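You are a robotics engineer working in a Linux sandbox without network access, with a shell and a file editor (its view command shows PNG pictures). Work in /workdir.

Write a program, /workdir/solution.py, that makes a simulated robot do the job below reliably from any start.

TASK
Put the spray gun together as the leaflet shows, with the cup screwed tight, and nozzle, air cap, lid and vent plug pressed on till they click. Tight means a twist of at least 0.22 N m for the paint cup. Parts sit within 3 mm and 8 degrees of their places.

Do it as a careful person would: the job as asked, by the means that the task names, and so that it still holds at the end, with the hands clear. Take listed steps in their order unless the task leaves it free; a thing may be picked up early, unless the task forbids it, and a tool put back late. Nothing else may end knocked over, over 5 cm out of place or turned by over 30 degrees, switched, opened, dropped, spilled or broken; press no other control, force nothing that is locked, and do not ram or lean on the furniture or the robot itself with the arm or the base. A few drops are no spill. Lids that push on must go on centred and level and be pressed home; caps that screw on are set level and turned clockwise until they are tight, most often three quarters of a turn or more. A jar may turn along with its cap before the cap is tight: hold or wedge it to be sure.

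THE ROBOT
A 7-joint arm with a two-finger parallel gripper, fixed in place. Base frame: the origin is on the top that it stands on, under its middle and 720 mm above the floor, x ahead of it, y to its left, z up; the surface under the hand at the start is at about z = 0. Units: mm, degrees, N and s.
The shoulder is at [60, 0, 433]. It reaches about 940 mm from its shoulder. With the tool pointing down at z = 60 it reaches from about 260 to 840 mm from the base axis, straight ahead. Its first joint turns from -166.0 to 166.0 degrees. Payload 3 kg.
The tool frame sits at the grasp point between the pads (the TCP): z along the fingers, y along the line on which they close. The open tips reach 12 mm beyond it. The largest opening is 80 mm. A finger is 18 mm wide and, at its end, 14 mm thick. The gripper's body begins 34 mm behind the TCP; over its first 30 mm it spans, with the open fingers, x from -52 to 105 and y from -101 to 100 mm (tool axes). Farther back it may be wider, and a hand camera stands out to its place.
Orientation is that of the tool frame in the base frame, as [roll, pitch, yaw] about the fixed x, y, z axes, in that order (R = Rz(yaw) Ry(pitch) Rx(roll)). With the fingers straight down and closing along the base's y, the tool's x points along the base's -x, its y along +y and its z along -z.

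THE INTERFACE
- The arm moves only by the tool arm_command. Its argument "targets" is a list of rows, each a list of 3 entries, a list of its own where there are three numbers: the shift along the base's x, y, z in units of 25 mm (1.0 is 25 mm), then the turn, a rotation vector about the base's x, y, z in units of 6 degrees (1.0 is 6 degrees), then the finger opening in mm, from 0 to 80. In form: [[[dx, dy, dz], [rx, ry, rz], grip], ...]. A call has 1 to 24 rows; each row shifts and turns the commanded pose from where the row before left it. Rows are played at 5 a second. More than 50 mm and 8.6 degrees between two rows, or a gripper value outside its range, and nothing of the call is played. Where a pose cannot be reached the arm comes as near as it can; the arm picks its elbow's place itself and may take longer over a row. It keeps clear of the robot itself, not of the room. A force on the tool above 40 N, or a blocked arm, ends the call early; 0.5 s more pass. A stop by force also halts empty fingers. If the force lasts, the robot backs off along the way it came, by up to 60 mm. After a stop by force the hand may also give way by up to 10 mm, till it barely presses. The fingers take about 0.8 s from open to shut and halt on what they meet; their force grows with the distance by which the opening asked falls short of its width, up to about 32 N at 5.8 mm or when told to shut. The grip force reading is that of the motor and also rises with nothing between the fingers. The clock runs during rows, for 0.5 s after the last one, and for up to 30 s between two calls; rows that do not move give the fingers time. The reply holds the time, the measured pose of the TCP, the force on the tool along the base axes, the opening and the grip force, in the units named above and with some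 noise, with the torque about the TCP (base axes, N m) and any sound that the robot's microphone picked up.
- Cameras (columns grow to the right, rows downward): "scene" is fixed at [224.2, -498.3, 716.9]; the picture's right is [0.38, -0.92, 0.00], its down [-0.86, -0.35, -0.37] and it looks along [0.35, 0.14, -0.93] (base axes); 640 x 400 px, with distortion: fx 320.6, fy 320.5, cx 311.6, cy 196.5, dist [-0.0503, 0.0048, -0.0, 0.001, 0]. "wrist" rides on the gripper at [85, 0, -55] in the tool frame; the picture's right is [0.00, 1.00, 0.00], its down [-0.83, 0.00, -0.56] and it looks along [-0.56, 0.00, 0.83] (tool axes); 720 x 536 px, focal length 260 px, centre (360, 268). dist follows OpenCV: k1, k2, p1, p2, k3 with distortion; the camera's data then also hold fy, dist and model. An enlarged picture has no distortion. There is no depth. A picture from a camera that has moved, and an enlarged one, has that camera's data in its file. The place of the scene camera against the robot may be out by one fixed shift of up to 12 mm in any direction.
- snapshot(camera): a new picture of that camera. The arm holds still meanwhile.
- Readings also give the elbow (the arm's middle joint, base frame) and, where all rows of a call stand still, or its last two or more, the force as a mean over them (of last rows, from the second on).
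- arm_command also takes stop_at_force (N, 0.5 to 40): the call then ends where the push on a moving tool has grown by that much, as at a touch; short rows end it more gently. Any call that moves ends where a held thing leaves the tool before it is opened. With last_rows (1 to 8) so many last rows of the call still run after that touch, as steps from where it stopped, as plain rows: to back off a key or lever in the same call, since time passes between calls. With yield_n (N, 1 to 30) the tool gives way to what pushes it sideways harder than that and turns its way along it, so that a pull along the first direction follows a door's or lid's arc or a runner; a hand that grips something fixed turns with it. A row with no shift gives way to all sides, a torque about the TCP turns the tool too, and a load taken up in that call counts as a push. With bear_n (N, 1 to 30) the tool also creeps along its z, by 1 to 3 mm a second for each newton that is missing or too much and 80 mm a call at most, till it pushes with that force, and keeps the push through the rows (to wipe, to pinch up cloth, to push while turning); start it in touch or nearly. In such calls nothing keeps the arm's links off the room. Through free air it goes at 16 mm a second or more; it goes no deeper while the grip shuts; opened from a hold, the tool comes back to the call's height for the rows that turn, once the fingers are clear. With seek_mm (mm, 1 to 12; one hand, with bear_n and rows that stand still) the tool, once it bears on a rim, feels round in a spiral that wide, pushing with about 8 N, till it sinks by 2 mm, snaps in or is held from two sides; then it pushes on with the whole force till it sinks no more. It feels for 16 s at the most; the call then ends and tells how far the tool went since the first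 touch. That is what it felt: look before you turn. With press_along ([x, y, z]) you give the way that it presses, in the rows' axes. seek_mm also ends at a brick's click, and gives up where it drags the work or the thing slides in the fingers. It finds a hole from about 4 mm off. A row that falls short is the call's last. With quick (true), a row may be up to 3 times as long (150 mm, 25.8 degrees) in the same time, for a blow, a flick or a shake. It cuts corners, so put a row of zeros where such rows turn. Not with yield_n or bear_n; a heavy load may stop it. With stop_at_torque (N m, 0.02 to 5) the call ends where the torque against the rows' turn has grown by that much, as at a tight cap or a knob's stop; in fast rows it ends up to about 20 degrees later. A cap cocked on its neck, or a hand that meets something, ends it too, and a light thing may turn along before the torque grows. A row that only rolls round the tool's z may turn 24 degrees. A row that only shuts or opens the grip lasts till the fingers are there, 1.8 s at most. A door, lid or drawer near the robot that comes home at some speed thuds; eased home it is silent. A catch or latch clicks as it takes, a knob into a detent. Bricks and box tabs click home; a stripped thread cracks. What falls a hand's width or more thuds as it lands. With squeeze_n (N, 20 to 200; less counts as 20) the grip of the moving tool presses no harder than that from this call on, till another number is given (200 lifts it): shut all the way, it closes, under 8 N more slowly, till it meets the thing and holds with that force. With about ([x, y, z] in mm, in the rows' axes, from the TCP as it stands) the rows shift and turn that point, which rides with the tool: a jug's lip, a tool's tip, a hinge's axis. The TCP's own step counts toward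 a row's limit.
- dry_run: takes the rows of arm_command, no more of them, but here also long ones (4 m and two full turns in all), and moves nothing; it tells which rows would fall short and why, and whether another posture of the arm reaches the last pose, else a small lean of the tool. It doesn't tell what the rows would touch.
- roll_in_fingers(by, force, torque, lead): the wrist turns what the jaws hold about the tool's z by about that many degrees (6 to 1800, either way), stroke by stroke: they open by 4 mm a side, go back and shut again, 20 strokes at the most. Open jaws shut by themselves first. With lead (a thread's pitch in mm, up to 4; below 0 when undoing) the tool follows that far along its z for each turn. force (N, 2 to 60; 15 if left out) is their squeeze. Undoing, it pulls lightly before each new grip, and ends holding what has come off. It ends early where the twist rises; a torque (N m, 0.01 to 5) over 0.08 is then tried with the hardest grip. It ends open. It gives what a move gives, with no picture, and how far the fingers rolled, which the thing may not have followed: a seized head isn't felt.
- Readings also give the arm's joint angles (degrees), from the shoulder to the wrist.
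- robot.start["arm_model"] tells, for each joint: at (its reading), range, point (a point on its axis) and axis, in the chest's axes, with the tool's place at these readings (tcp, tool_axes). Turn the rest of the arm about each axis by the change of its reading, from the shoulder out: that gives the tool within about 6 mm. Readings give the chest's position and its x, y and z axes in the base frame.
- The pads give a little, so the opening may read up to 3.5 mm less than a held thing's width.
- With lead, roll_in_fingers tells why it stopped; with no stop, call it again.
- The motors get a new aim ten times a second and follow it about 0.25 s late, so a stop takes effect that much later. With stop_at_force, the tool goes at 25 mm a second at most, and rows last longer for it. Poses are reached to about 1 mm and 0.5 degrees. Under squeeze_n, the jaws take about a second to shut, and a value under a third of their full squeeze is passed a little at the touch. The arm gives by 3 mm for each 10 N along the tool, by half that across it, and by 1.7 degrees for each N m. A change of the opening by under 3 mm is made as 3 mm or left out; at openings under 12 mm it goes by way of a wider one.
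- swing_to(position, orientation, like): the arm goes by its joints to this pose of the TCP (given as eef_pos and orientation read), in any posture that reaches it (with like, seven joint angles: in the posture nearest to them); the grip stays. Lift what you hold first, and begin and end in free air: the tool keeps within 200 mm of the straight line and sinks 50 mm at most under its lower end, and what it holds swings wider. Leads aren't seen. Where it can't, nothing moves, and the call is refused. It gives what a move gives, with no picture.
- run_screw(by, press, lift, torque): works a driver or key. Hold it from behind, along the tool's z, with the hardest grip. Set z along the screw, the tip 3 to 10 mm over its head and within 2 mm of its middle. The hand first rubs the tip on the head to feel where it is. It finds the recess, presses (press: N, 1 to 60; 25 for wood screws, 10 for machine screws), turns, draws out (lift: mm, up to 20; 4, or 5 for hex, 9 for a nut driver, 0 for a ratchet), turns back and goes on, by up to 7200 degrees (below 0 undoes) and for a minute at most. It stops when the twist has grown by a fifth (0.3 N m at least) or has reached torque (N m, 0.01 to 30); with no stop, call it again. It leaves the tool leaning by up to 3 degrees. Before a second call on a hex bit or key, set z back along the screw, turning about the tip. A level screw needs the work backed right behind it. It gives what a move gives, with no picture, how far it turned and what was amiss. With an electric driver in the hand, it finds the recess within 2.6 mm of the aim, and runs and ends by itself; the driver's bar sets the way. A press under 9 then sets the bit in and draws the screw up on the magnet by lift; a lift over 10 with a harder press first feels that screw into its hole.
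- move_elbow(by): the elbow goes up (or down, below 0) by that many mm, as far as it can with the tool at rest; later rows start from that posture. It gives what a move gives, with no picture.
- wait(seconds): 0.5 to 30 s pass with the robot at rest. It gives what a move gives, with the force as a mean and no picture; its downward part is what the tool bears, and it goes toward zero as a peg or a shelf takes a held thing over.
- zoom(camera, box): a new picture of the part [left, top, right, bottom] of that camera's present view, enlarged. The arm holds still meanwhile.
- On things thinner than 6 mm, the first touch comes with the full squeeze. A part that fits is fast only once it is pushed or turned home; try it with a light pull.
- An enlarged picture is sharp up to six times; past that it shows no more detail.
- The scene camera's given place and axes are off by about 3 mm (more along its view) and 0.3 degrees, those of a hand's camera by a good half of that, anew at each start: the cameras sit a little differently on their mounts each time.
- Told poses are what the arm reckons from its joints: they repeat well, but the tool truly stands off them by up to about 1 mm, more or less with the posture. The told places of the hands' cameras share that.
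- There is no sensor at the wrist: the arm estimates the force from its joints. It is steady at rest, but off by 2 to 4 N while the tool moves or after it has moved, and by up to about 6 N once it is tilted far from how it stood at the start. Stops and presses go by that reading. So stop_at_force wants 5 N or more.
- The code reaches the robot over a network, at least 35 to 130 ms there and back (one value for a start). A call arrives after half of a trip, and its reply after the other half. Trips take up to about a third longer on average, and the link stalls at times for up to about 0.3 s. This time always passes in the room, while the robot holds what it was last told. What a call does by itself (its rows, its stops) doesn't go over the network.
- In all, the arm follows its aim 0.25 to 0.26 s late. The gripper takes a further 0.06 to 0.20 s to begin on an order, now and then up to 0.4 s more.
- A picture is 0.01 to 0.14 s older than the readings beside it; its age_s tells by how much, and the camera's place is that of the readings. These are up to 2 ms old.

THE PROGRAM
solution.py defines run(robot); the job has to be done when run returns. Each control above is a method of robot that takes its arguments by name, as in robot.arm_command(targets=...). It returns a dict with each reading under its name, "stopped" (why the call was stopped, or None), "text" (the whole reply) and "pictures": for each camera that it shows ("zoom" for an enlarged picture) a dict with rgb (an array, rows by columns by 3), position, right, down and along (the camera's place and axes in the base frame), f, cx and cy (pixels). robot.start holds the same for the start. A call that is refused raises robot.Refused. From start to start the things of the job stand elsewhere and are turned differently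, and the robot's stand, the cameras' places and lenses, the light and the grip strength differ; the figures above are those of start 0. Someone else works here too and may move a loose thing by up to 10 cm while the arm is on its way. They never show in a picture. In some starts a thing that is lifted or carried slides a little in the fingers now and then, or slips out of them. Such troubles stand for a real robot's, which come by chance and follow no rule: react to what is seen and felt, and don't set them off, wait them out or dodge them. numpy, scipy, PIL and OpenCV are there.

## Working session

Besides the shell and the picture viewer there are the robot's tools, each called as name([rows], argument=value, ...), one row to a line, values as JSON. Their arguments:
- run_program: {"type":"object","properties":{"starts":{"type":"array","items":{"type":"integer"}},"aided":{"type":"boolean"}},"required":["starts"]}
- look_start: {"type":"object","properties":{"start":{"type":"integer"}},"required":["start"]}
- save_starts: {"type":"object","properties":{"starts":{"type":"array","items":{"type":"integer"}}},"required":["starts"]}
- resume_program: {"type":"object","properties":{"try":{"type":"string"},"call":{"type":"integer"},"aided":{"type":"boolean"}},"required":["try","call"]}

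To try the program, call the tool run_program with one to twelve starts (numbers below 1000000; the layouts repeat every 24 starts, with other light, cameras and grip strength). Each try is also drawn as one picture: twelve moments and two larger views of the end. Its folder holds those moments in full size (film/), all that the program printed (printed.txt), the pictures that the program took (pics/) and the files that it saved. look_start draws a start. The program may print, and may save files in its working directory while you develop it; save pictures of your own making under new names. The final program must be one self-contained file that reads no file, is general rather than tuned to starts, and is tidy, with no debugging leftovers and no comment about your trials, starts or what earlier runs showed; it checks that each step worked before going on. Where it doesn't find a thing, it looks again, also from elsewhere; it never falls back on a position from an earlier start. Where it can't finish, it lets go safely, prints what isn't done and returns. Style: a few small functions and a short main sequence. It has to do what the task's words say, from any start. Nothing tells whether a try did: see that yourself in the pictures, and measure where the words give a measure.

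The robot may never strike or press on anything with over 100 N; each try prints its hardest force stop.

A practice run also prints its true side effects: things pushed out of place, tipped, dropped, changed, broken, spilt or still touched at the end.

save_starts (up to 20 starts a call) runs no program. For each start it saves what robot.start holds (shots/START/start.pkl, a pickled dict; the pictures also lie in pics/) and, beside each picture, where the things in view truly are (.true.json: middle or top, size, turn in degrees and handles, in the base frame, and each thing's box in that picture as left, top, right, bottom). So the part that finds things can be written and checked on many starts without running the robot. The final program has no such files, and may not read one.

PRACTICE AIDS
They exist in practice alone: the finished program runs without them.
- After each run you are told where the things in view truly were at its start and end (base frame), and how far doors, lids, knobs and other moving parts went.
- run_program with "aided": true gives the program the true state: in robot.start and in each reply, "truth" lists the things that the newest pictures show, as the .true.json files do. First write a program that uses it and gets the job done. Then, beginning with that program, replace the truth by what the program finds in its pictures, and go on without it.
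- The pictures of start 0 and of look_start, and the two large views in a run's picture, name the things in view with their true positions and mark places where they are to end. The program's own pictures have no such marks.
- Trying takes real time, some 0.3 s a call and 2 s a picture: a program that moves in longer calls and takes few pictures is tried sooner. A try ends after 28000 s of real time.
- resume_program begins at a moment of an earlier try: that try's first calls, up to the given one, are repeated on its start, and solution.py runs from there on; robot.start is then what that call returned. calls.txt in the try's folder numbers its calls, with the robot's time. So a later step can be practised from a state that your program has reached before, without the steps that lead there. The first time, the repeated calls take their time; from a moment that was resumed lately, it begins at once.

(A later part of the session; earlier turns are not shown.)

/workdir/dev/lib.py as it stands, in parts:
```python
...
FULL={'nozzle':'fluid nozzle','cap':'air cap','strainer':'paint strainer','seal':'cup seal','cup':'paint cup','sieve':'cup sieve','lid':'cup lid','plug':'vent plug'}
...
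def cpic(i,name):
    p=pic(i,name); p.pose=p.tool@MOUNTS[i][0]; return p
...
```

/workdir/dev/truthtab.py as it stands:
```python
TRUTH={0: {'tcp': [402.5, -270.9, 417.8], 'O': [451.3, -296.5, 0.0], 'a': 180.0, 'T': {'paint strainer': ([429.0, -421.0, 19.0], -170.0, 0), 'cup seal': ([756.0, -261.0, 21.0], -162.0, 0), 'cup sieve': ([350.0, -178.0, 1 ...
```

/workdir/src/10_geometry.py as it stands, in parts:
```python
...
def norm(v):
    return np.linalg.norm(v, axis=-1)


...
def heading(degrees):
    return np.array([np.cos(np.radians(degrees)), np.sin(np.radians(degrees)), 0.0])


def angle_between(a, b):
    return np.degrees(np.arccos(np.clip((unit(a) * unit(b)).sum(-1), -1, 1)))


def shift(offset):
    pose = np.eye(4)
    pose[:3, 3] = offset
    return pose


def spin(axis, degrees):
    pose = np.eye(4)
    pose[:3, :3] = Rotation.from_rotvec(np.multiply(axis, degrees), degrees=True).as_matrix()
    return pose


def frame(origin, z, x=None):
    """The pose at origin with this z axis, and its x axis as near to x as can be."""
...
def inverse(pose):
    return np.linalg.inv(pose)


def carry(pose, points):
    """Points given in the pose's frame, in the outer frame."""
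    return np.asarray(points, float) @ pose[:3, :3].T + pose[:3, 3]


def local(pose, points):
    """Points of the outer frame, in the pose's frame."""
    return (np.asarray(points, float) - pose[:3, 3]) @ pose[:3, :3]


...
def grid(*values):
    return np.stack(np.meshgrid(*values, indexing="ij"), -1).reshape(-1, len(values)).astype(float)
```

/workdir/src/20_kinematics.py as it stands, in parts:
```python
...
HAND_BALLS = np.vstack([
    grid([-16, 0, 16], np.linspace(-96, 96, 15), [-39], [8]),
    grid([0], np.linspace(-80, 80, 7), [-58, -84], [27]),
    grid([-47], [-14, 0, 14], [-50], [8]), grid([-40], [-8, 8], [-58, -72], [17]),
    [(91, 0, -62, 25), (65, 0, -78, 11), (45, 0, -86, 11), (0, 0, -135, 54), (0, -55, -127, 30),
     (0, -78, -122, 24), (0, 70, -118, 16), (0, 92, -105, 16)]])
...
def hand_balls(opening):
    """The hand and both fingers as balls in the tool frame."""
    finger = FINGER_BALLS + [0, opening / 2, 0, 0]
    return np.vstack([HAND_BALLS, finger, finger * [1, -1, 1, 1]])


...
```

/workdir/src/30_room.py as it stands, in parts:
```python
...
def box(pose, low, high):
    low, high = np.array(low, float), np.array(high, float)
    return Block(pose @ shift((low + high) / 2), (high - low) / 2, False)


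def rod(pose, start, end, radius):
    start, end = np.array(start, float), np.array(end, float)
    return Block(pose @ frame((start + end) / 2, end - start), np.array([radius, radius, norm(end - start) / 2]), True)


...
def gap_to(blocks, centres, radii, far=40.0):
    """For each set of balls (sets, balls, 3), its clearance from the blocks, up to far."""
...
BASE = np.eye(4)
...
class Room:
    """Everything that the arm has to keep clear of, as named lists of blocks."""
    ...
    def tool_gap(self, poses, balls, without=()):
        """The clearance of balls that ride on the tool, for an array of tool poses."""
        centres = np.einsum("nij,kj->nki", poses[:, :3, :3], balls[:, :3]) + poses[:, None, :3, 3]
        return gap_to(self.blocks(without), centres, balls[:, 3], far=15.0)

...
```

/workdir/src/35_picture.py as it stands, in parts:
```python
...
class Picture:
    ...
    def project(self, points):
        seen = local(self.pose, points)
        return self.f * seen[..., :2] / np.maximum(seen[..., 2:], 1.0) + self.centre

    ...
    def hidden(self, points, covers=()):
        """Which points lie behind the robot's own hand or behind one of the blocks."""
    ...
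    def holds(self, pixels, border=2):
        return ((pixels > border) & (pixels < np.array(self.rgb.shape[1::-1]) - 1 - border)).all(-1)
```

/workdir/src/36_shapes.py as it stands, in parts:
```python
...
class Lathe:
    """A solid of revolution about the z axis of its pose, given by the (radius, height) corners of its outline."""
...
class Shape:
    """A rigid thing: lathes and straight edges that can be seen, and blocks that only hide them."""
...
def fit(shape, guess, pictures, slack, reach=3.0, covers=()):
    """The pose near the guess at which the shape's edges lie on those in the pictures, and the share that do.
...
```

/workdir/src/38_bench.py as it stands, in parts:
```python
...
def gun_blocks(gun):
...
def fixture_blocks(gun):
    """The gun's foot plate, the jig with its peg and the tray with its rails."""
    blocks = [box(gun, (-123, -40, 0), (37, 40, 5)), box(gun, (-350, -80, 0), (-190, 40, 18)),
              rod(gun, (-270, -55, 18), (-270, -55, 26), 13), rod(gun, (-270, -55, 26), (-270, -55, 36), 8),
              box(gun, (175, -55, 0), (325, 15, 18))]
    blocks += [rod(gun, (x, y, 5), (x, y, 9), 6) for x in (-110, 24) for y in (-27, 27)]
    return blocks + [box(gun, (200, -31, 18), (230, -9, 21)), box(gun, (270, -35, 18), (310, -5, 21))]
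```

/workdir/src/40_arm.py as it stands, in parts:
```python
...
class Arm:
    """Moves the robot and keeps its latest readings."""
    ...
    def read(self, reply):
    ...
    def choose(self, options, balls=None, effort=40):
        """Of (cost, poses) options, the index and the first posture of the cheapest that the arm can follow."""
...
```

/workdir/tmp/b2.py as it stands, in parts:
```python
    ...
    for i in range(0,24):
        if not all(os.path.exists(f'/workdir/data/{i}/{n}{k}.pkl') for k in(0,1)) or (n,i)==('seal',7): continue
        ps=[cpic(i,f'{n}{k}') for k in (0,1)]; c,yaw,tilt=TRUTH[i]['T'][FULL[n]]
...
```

View /workdir/tmp/a.png

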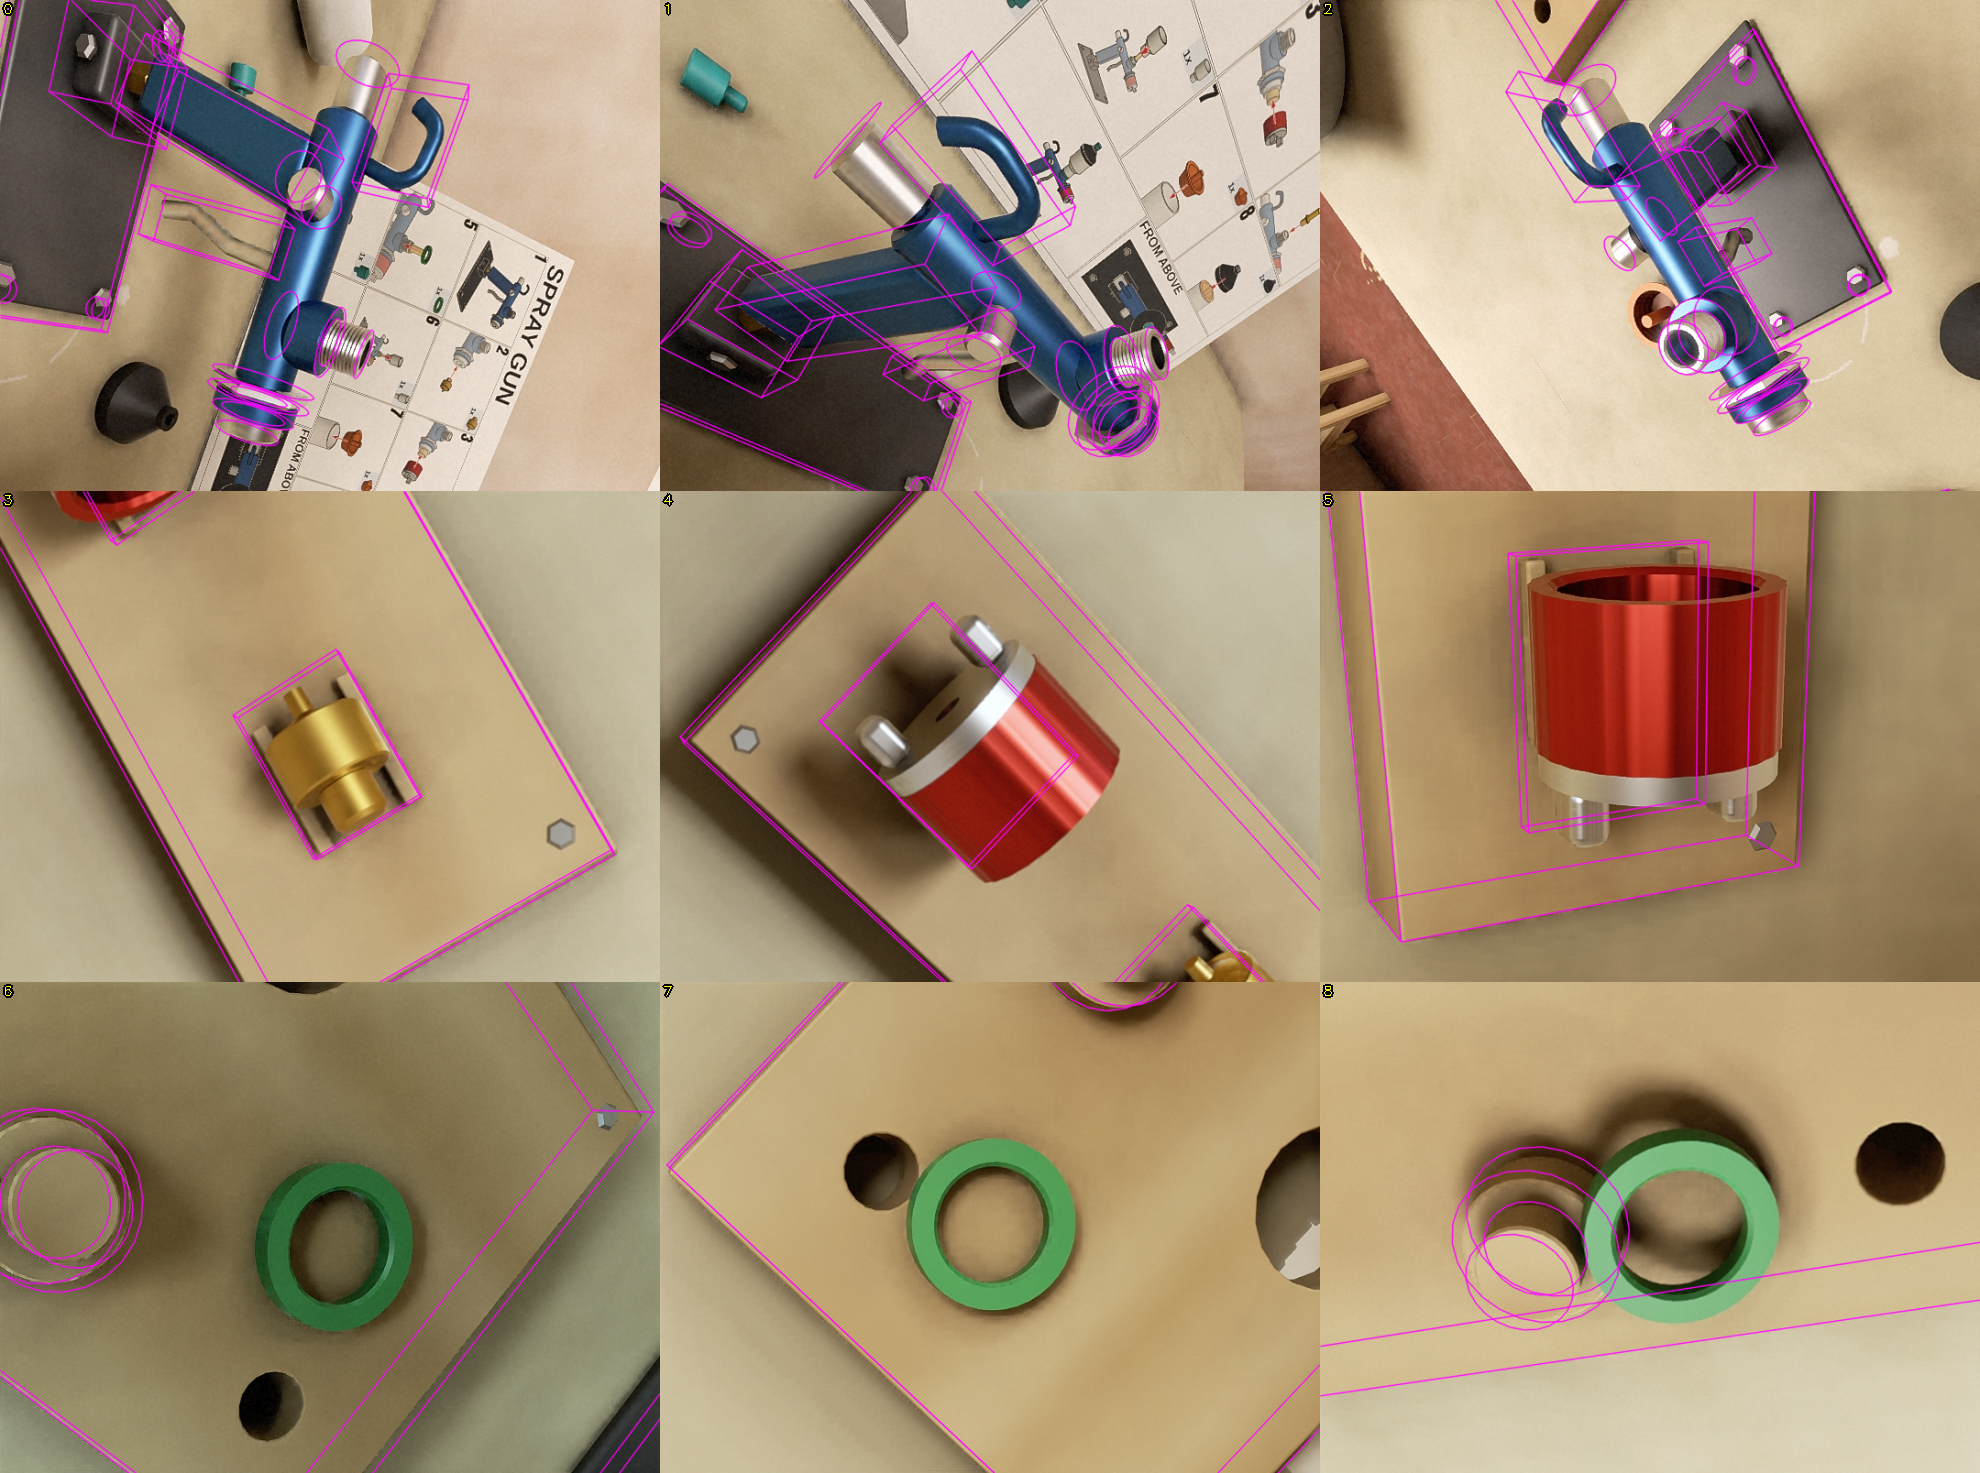

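```bash
cd /workdir; export OMP_NUM_THREADS=1 OPENBLAS_NUM_THREADS=1
sed -i 's/for x in (-110, 24) for y in (-27, 27)/for x in (-111, 26) for y in (-30, 30)/; s/(-270, -55, 26), 13)/(-270, -55, 26), 12.5)/; s/(-270, -55, 36), 8)/(-270, -55, 35), 8)/' src/38_bench.py
cat > src/39_parts.py <<'E'
# ---------------------------------------------------------------- the parts

Grasp = namedtuple("Grasp", "cost held width")


class Part:
    """A part of the gun. Its frame has the origin at the end that goes on first, and z back along its axis.

    bands are the (from, to, radius) stretches where the fingers may hold it; lean is the best angle between the
    fingers and the way it goes on; seat is its place in the gun's frame; depth is how far it is guided before that.
    """

    def __init__(self, name, outline, bands, lean, seat, depth, horns=()):
        self.name, self.bands, self.lean, self.seat, self.depth = name, bands, lean, seat, depth
        self.shape = Shape([Lathe(outline)] + [Lathe([(0, 26), (3, 26), (3, 34), (0, 35)], shift(at)) for at in horns])
        self.outline = np.array(outline, float)
        self.length, self.radius = 35.0 if horns else self.outline[:, 1].max(), self.outline[:, 0].max()
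        self.rolls = (0, 180) if horns else range(0, 360, 15)
        self.slices = [(0, 0, 0)][:0] + [(26, 35, 16.5)] * bool(horns)
        for a, b in zip(self.outline, self.outline[1:]):
            steps = np.linspace(a, b, int(abs(b[0] - a[0]) / 4) + 2)
            self.slices += [(p[1], q[1], max(p[0], q[0])) for p, q in zip(steps, steps[1:]) if q[1] > p[1]]

    def middle(self, pose):
        return carry(pose, (0, 0, self.length / 2))

    def corners(self, pose, margin=0.0):
        sides = [-self.radius - margin, self.radius + margin]
        return carry(pose, grid(sides, sides, [-margin, self.length + margin]))

    def blocks(self, pose):
        return [rod(pose, (0, 0, low), (0, 0, high), radius) for low, high, radius in self.slices]

    def skin(self, pose):
        """Points round its outside, as balls without size."""
        rings = {(h, radius) for low, high, radius in self.slices for h in np.linspace(low, high, int((high - low) / 12) + 2)}
        points = [radius * heading(angle) + h * Z for h, radius in rings for angle in np.linspace(0, 360, int(radius / 2) + 7)[1:]]
        return np.column_stack([carry(pose, points), np.zeros(len(points))])

    @cached_property
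    def grasps(self):
        """The ways to hold it: its pose in the tool frame, with the fingers closing along its x."""
        found, blocks = [], self.blocks(BASE)
        for rank, (low, high, radius) in enumerate(self.bands):
            band = np.arange(low + 0.125, high, 0.25)
            hand = hand_balls(2 * radius + 1.5)
            swept = np.vstack([hand[:, :3] - back * Z for back in (0, 4, 8, 14, 22, 32)])
            for lean in range(-135, 136, 15):
                ahead = spin(Y, lean)[:3, 2]
                for anchor in np.linspace(low, high, int((high - low) / 6) + 2) if lean else [high]:
                    for depth in np.arange(3, 10, 1.5) if lean else np.arange(-8, 10, 0.5):
                        held = frame(depth * Z + anchor * ahead, -ahead, Y)
                        touch = carry(held, band[:, None] * Z)
                        touch = touch[(np.abs(touch[:, 0]) < 8.5) & (np.abs(touch[:, 2] - 3) < 9)]
                        wanted = min(high - low, 14)
                        if len(touch) / 4 < 0.55 * wanted:
                            continue
                        if gap_to(blocks, local(held, swept)[None], np.tile(hand[:, 3], 6))[0] > 0.5:
                            cost = (3 * rank + abs(lean - self.lean) / 30 + 4 * max(0, 1 - len(touch) / 4 / wanted)
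                                    + (norm(touch.mean(0) - 3 * Z) / 8) ** 2)
                            found.append(Grasp(cost, held, 2 * radius))
        return found


def upright(height):
    return shift((0, 0, height))


NOZZLE = Part("nozzle", [(0, 0), (4, 0), (5, 1), (5, 7.8), (9.35, 7.8), (9.35, 18.65), (6.9, 18.65), (2.05, 21.2),
                         (1.75, 25.75), (0, 25.75)], [(8, 18.6, 9.4)], -90, BARREL @ upright(38), 8)
CAP = Part("air cap", [(13.6, 22), (13.6, 1), (14.6, 0), (17.2, 0), (17.2, 22.05), (16.9, 26.1), (2.8, 26.1), (2.8, 22)],
           [(1, 25, 17.2)], -90, BARREL @ upright(38), 26, horns=[(13, 0, 0), (-13, 0, 0)])
STRAINER = Part("strainer", [(0, 0), (5.7, 0), (5.7, 11.5), (8.5, 11.5), (8.5, 13.3), (5.45, 13.3), (5.45, 37.5), (0, 37.5)],
                [(15, 37.5, 5.5)], 0, upright(148.5), 12)
SEAL = Part("seal", [(9.9, 4.5), (9.9, 0), (14.5, 0), (14.5, 4.5), (9.9, 4.5)], [(0, 4.5, 14.5)], 0, upright(146.3), 41)
CUP = Part("cup", [(10.9, 20), (10.9, 0), (14.6, 0), (14.6, 20.2), (25.1, 32.9), (25.1, 81.9), (22.8, 81.9), (22.8, 34)],
           [(36, 80, 25.1)], 60, upright(151), 36)
SIEVE = Part("sieve", [(0, 0), (16.5, 0), (21, 18), (24.8, 18), (24.8, 20), (19.45, 20), (14.75, 2.2), (4.5, 2.2),
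                       (4.5, 31.8), (0, 31.8)], [(21, 31.8, 4.5)], 0, upright(215), 18)
LID = Part("lid", [(25.3, 8), (25.3, 0), (28.4, 0), (28.4, 10), (8.5, 31.2), (8.5, 36.1), (4.9, 36.1), (3.9, 35.1), (3.9, 28)],
           [(0, 10, 28.4)], 0, upright(226), 22)
PLUG = Part("vent plug", [(0, 0), (2.6, 0), (3.55, 1), (3.55, 8), (7.85, 8), (7.85, 19.8), (0, 19.8)], [(8, 19.8, 7.9)],
            45, upright(254), 8)
PARTS = [NOZZLE, CAP, STRAINER, SEAL, CUP, SIEVE, LID, PLUG]


E
sed -i 's/\[(0, 0, 0)\]\[:0\] + //' src/39_parts.py
cat > src/50_planning.py <<'E'
# ---------------------------------------------------------------- choosing how to take and set a part

BACK_OFF = 42.0
LIFT = 14.0
STAND_OFF = 12.0


def tilt_cost(pose):
    return (angle_between(pose[..., :3, 2], -Z) / 75) ** 2


def backed(tool, distance):
    return tool @ shift((0, 0, -distance))


def fingers_between(*openings):
    return np.vstack([hand_balls(openings[0])] + [hand_balls(opening)[len(HAND_BALLS):] for opening in openings[1:]])


def least_gap(room, ways, balls, without):
    """For each way (ways, poses, 4, 4), the least clearance along it."""
    return room.tool_gap(ways.reshape(-1, 4, 4), balls, without).reshape(len(ways), -1).min(1)


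def ways_to_set(room, part, seat, held, width, rolls=None):
    """Options (cost, poses) for bringing a held part to its seat and taking the hand away."""
    tools = np.array([seat @ spin(Z, roll) @ inverse(held) for roll in rolls or part.rolls])
    out = [shift(seat[:3, 2] * distance) @ tools for distance in np.linspace(part.depth + STAND_OFF + 25, 0, 5)]
    back = [backed(tools, distance) for distance in (12, 28, BACK_OFF)]
    balls = fingers_between(width + 8, width)
    gaps = least_gap(room, np.stack(out + back, 1), balls, [part.name])
    far_gaps = least_gap(room, np.stack(out + back, 1), balls[balls[:, 3] > 7.5], [part.name])
    costs = tilt_cost(tools) + 2 * np.maximum(0, 1 - gaps / 3) + 2 * np.maximum(0, 1 - far_gaps / 12)
    return [(costs[k], [out[0][k], out[2][k], tools[k], back[-1][k]]) for k in np.flatnonzero((gaps > 0.2) & (far_gaps > 2.5))]


def ways_to_take(room, part, pose):
    """Yields batches of (cost, grasp, tool pose, opening) for taking a part, the likelier ones first."""
    rolls = np.array([pose @ spin(Z, roll) for roll in range(0, 360, 10)])
    if abs(pose[2, 2]) < 0.9:
        rolls = rolls @ spin(Z, np.degrees(np.arctan2(-pose[2, 0], pose[2, 1])))
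    tools = (rolls[None] @ inverse(np.array([grasp.held for grasp in part.grasps]))[:, None]).reshape(-1, 4, 4)
    grasps = np.repeat(np.arange(len(part.grasps)), len(rolls))
    costs = np.array([grasp.cost for grasp in part.grasps])[grasps] + tilt_cost(tools) + 2 * np.abs(tools[:, 2, 1])
    hand = hand_balls(2 * part.bands[0][2])
    above = (tools[:, 2, :3] @ hand[:, :3].T + tools[:, 2, 3:] - hand[:, 3]).min(1) > 0.7
    order = [k for k in np.argsort(costs) if above[k]]
    for first in range(0, len(order), 150):
        batch, found = np.array(order[first:first + 150]), []
        for width in {part.grasps[g].width for g in grasps[batch]}:
            same = batch[[part.grasps[g].width == width for g in grasps[batch]]]
            ways = np.stack([backed(tools[same], d) for d in (0, 8, 20)] + [shift(LIFT * Z) @ backed(tools[same], d) for d in (0, BACK_OFF)], 1)
            for spare, extra in ((12, 0.0), (5, 1.0)):
                balls = fingers_between(min(80, width + spare), width)
                gaps = least_gap(room, ways, balls, [part.name])
                side_gaps = least_gap(room, shift(3 * Z) @ ways, balls, [part.name])
                far_gaps = least_gap(room, ways, balls[balls[:, 3] > 7.5], [part.name])
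                total = (costs[same] + extra + 1.5 * np.maximum(0, 1 - gaps / 1.5) + 3 * np.maximum(0, 1 - side_gaps / 4)
                         + 2 * np.maximum(0, 1 - far_gaps / 12))
                found += [(total[k], grasps[same[k]], tools[same[k]], min(80, width + spare))
                          for k in np.flatnonzero((gaps > 0.7) & (far_gaps > 3))]
        yield costs[batch[0]], sorted(found, key=lambda way: way[0])


def plan_taking(arm, part, pose, seat):
    """The best ways (cost, grasp, tool pose, opening, posture) to take a part so that it can also be set on the seat."""
    plans, setting = [], {}

    def cost_of_setting(grasp, held):
        options = ways_to_set(arm.room, part, seat, held, grasp.width)
        chosen = arm.choose(options, hand_balls(grasp.width), effort=3)
        return chosen[0][0] if chosen else np.inf

    def bound():
        return min(plan[0] for plan in plans) - min(setting.values()) - 0.3 if plans else np.inf

    for least, ways in ways_to_take(arm.room, part, pose):
        if least > bound() or len(plans) > 40:
            break
        for cost, index, tool, opening in ways:
            if cost > bound() or len(plans) > 40:
                break
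            grasp, held = part.grasps[index], inverse(tool) @ pose
            key = (index, round(held[1, 0], 1) if len(part.rolls) == 2 else 0)
            if key not in setting:
                setting[key] = cost_of_setting(grasp, held)
            if np.isfinite(setting[key]):
                poses = [shift(LIFT * Z) @ backed(tool, BACK_OFF), backed(tool, 20), tool]
                for total, _, posture in arm.choose([(cost + setting[key], poses)], hand_balls(80)):
                    plans.append((total, grasp, tool, opening, posture))
    return sorted(plans, key=lambda plan: plan[0])


E
cat >> dev/lib.py <<'E'
SHORT=dict(zip(PARTS,'nozzle cap strainer seal cup sieve lid plug'.split()))
def true_pose(part,c,yaw,tilt):
    z=Z if tilt<45 else heading(yaw+(-90 if part is NOZZLE else 180))
    P=frame(c,z,np.cross(Z,z) if tilt>=45 else X); return P@shift((0,0,-part.length/2))
def tpose(i,part): return true_pose(part,*TRUTH[i]['T'][FULL[SHORT[part]]])
def leaflet_true(i):
    c,yaw,_=TRUTH[i]['T']['spray gun leaflet']; return shift((c[0],c[1],0))@spin(Z,yaw)
E
cat > tmp/t1.py <<'E'
exec(open('/workdir/dev/lib.py').read())
for p in PARTS:
    t=time.time(); print(p.name,len(p.grasps),'%.1f'%(time.time()-t),end='; ')
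print()
for i in map(int,sys.argv[1:]):
    G=MOUNTS[i][1]; room=Room((224,-498,717)); arm=Arm.__new__(Arm); arm.room=room; arm.posture=np.radians([0,0,0,100,0,80,-45]); arm.width=80; arm.load=np.zeros((0,4))
    L=leaflet_true(i)
    room.things.update(gun=gun_blocks(G),fix=fixture_blocks(G),wall=[box(G,(-2000,440,0),(2000,900,2000))],leaf=[box(L@shift((0,-100,0))@spin(X,-27),(-215,0,0),(215,120,300))])
    for p in PARTS: room.things[p.name]=p.blocks(tpose(i,p))
    out=[]
    for p in PARTS:
        t=time.time(); plans=plan_taking(arm,p,tpose(i,p),G@p.seat)
        if plans:
            c,g,tool,op,q=plans[0]; lean=np.degrees(np.arctan2(-g.held[0,2],-g.held[2,2]))
            out.append('%s c%.1f l%.0f h%.1f z%.1f t%.0f o%.0f %.0fs'%(p.name[:4],c,lean,local(g.held,(0,0,0))[2],tool[2,3],angle_between(tool[:3,2],-Z),op-g.width,time.time()-t))
        else: out.append(p.name+' NONE')
        room.things[p.name]=p.blocks(G@p.seat)
    print(i,' | '.join(out),flush=True)
E
python3 tmp/t1.py 0 1 2 3 4 5 6 7 8 9 10 11 > tmp/o1 2>&1 & python3 tmp/t1.py 12 13 14 15 16 17 18 19 20 21 22 23 > tmp/o2 2>&1; wait; cat tmp/o1 tmp/o2
```

```text
nozzle 287 0.2; air cap 527 0.2; strainer 257 0.2; seal 216 0.0; cup 547 0.4; sieve 53 0.1; lid 272 0.2; vent plug 276 0.1; 
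0 nozz c2.6 l-90 h18.6 z34.0 t0 o12 1s | air  c1.0 l-90 h15.4 z39.4 t10 o12 1s | stra c1.0 l0 h29.5 z29.8 t0 o12 1s | seal c4.4 l0 h12.0 z30.8 t0 o12 3s | cup c2.9 l60 h59.5 z26.6 t31 o12 3s | siev c0.7 l0 h32.8 z32.9 t0 o12 1s | lid c1.4 l0 h13.5 z13.4 t0 o12 1s | vent plug NONE
Traceback (most recent call last):
  File "/workdir/tmp/t1.py", line 7, in <module>
    L=leaflet_true(i)
  File "<string>", line 48, in leaflet_true
KeyError: 'spray gun leaflet'
nozzle 287 0.2; air cap 527 0.2; strainer 257 0.2; seal 216 0.0; cup 547 0.4; sieve 53 0.1; lid 272 0.2; vent plug 276 0.1; 
Traceback (most recent call last):
  File "/workdir/tmp/t1.py", line 7, in <module>
    L=leaflet_true(i)
  File "<string>", line 48, in leaflet_true
KeyError: 'spray gun leaflet'
```

```bash
cd /workdir; export OMP_NUM_THREADS=1 OPENBLAS_NUM_THREADS=1
cat > tmp/c1.py <<'E'
exec(open('/workdir/dev/lib.py').read())
import matplotlib; matplotlib.use('Agg'); import matplotlib.pyplot as plt
def sil(p,part,pose):
    m=np.zeros(p.rgb.shape[:2],np.uint8); a=np.linspace(0,2*np.pi,24)
    for (r0,h0),(r1,h1) in zip(part.outline,part.outline[1:]):
        if part is SEAL:
            if h0==h1==4.5:
                for k in range(23): cv2.fillConvexPoly(m,p.project(carry(pose,[(r*np.cos(t),r*np.sin(t),4.5) for r,t in((r0,a[k]),(r0,a[k+1]),(r1,a[k+1]),(r1,a[k]))])).round().astype(np.int32),1)
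            continue
        if part is CAP and h1>23: continue
        W=np.vstack([np.column_stack([r*np.cos(a),r*np.sin(a),0*a+h]) for r,h in((r0,h0),(r1,h1))])
        cv2.fillConvexPoly(m,cv2.convexHull(p.project(carry(pose,W)).round().astype(np.int32)),1)
    return cv2.erode(m,np.ones((5,5),np.uint8))>0
S={}; rng=np.random.default_rng(0); POSES={}
for i in range(24):
    G=MOUNTS[i][1]; p=cpic(i,'survey0'); px=p.project(carry(G,grid(np.arange(-450,450,15),np.arange(-280,120,15),[0]))); px=px[p.holds(px)].astype(int)
    T=np.median(np.log(p.rgb[px[:,1],px[:,0]]+8.),0); print(i,(np.exp(T)-8).round(),end=' ')
    def add(n,p,m,k=150):
        c=np.log(cv2.GaussianBlur(p.rgb,(0,0),1)[m]+8.)-T
        if len(c): c=c[rng.integers(len(c),size=k)]; S.setdefault(n,[]).append(np.column_stack([c[:,0]-c[:,1],c[:,2]-c[:,1],c[:,1],0*c[:,0]+i]))
    for part in PARTS:
        n=SHORT[part]; ps=[cpic(i,f'{n}{k}') for k in(0,1) if os.path.exists(f'/workdir/data/{i}/{n}{k}.pkl')]
        pose,s=fit(part.shape,tpose(i,part),ps,(2,2,1,3,3,3),2.5,gun_blocks(G)); POSES[i,n]=pose
        if s<0.4: continue
        for p in ps:
            if p.hidden(part.corners(pose),gun_blocks(G)).any(): continue
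            m=sil(p,part,pose); add(n,p,m); ring=(cv2.dilate(m.astype(np.uint8),np.ones((91,91),np.uint8))>0)&~(cv2.dilate(m.astype(np.uint8),np.ones((21,21),np.uint8))>0)
            if part is not CAP: add('wood' if part in(NOZZLE,SEAL) else 'table',p,ring,60)
pickle.dump(POSES,open('/workdir/data/poses.pkl','wb'))
S={k:np.vstack(v) for k,v in S.items()}; pickle.dump(S,open('/workdir/tmp/cols.pkl','wb'))
fig,ax=plt.subplots(1,2,figsize=(18,9)); C=dict(table='0.6',wood='pink',nozzle='brown',cap='r',strainer='y',seal='g',cup='b',sieve='orange',lid='k',plug='c')
for n,c in C.items(): ax[0].plot(S[n][:,0],S[n][:,1],'.',c=c,ms=1.5,label=n); ax[1].plot(S[n][:,2],S[n][:,1],'.',c=c,ms=1.5)
ax[0].grid(); ax[1].grid(); ax[0].legend(markerscale=8); plt.tight_layout(); plt.savefig('/workdir/tmp/a.png',dpi=95)
E
python3 tmp/c1.py
```

```text
Traceback (most recent call last):
  File "/workdir/tmp/c1.py", line 2, in <module>
    import matplotlib; matplotlib.use('Agg'); import matplotlib.pyplot as plt
    ^^^^^^^^^^^^^^^^^
ModuleNotFoundError: No module named 'matplotlib'
```

View /workdir/tmp/a.png

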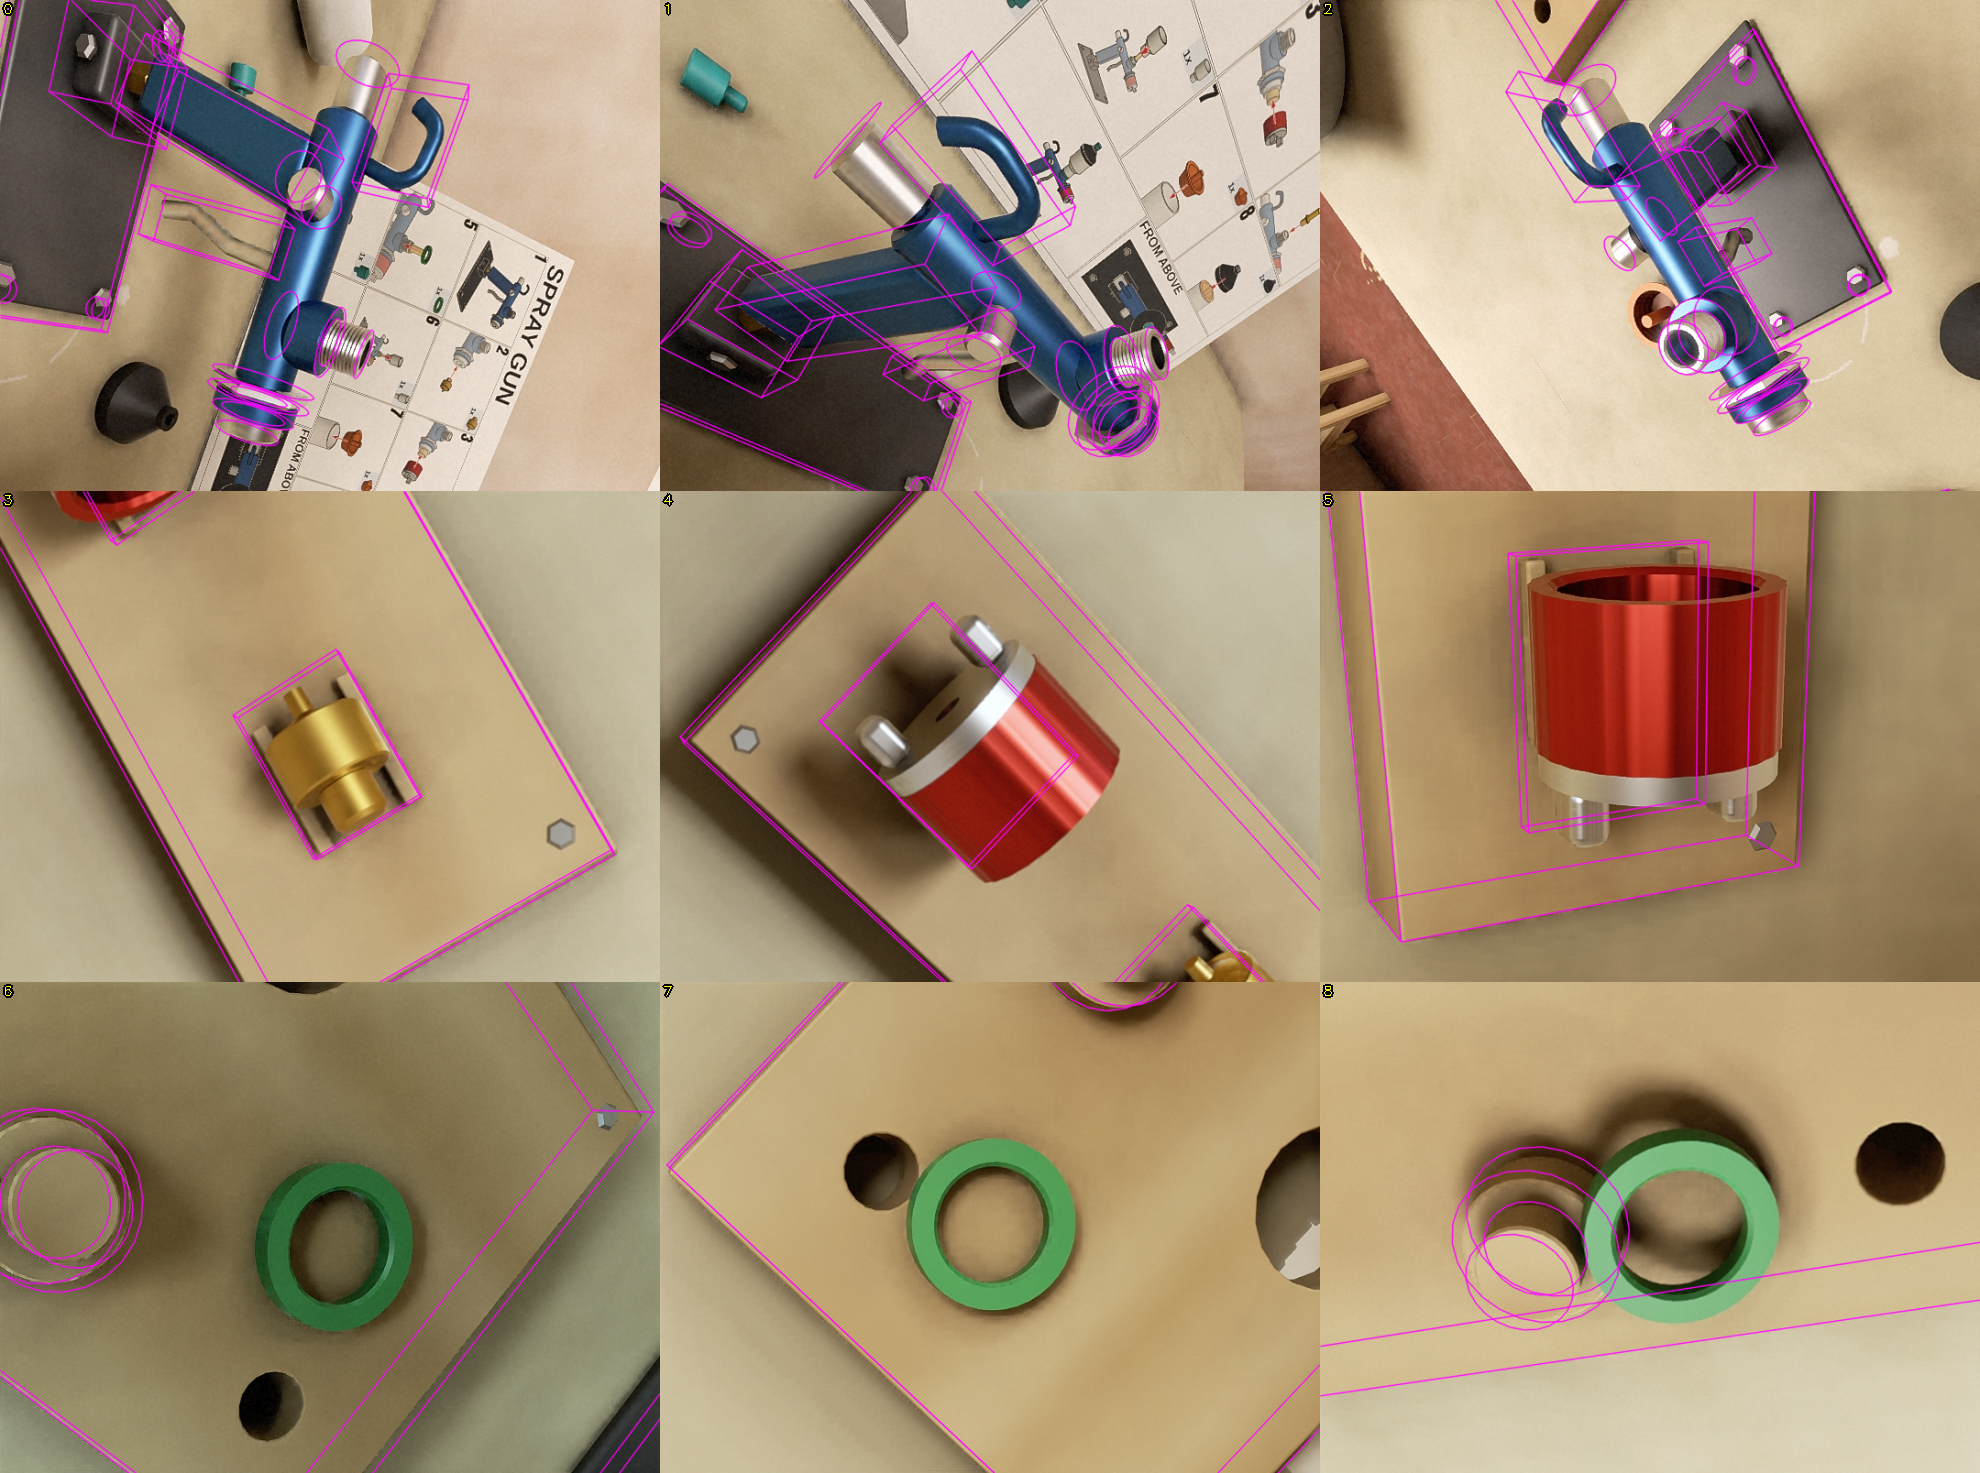

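```bash
cd /workdir; export OMP_NUM_THREADS=1 OPENBLAS_NUM_THREADS=1
cat >> dev/lib.py <<'E'
def scatter(sets,xr,yr,size=(760,760)):
    im=np.full((size[1],size[0],3),255,np.uint8); f=lambda x,y:(((x-xr[0])/(xr[1]-xr[0])*size[0]),((yr[1]-y)/(yr[1]-yr[0])*size[1]))
    for x in np.arange(np.ceil(xr[0]*2)/2,xr[1],0.5): a=int(f(x,0)[0]); im[:,a]=220; cv2.putText(im,'%.1f'%x,(a+2,size[1]-5),0,0.4,(0,0,0))
    for y in np.arange(np.ceil(yr[0]*2)/2,yr[1],0.5): a=min(int(f(0,y)[1]),size[1]-1); im[a]=220; cv2.putText(im,'%.1f'%y,(2,a-2),0,0.4,(0,0,0))
    for (x,y,c) in sets:
        a,b=f(x,y); ok=(a>0)&(a<size[0]-2)&(b>0)&(b<size[1]-2); im[b[ok].astype(int),a[ok].astype(int)]=c[::-1]; im[b[ok].astype(int)+1,a[ok].astype(int)]=c[::-1]
    return im
E
python3 - <<'E'
s=open('/workdir/tmp/c1.py').read()
s=s.replace("import matplotlib; matplotlib.use('Agg'); import matplotlib.pyplot as plt\n","")
s=s[:s.index("fig,ax=")]+"""C=dict(table=(150,150,150),wood=(255,150,200),nozzle=(130,70,0),cap=(255,0,0),strainer=(200,200,0),seal=(0,160,0),cup=(0,0,255),sieve=(255,140,0),lid=(0,0,0),plug=(0,200,200))
cv2.imwrite('/workdir/tmp/a.png',np.hstack([scatter([(S[n][:,0],S[n][:,1],c) for n,c in C.items()],(-1.8,2.2),(-2,0.8)),scatter([(S[n][:,2],S[n][:,1],c) for n,c in C.items()],(-3,0.6),(-2,0.8))])); print('ok')
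"""
open('/workdir/tmp/c1.py','w').write(s)
E
python3 tmp/c1.py
```

```text
0 [191. 180. 149.] 1 [185. 167. 128.] 2 [221. 202. 151.] 3 [176. 159. 119.] 4 [179. 195. 166.] 5 [201. 188. 147.] 6 [192. 169. 128.] 7 [167. 155. 120.] 8 [220. 198. 150.] 9 [162. 148. 110.] 10 [207. 187. 142.] 11 [179. 161. 126.] 12 [209. 196. 153.] 13 [187. 173. 135.] 14 [231. 211. 167.] 15 [208. 184. 140.] 16 [201. 174. 126.] 17 [170. 151. 116.] 18 [175. 168. 132.] 19 [196. 177. 138.] 20 [187. 167. 123.] 21 [192. 169. 133.] 22 [189. 170. 132.] 23 [214. 196. 158.] ok
```

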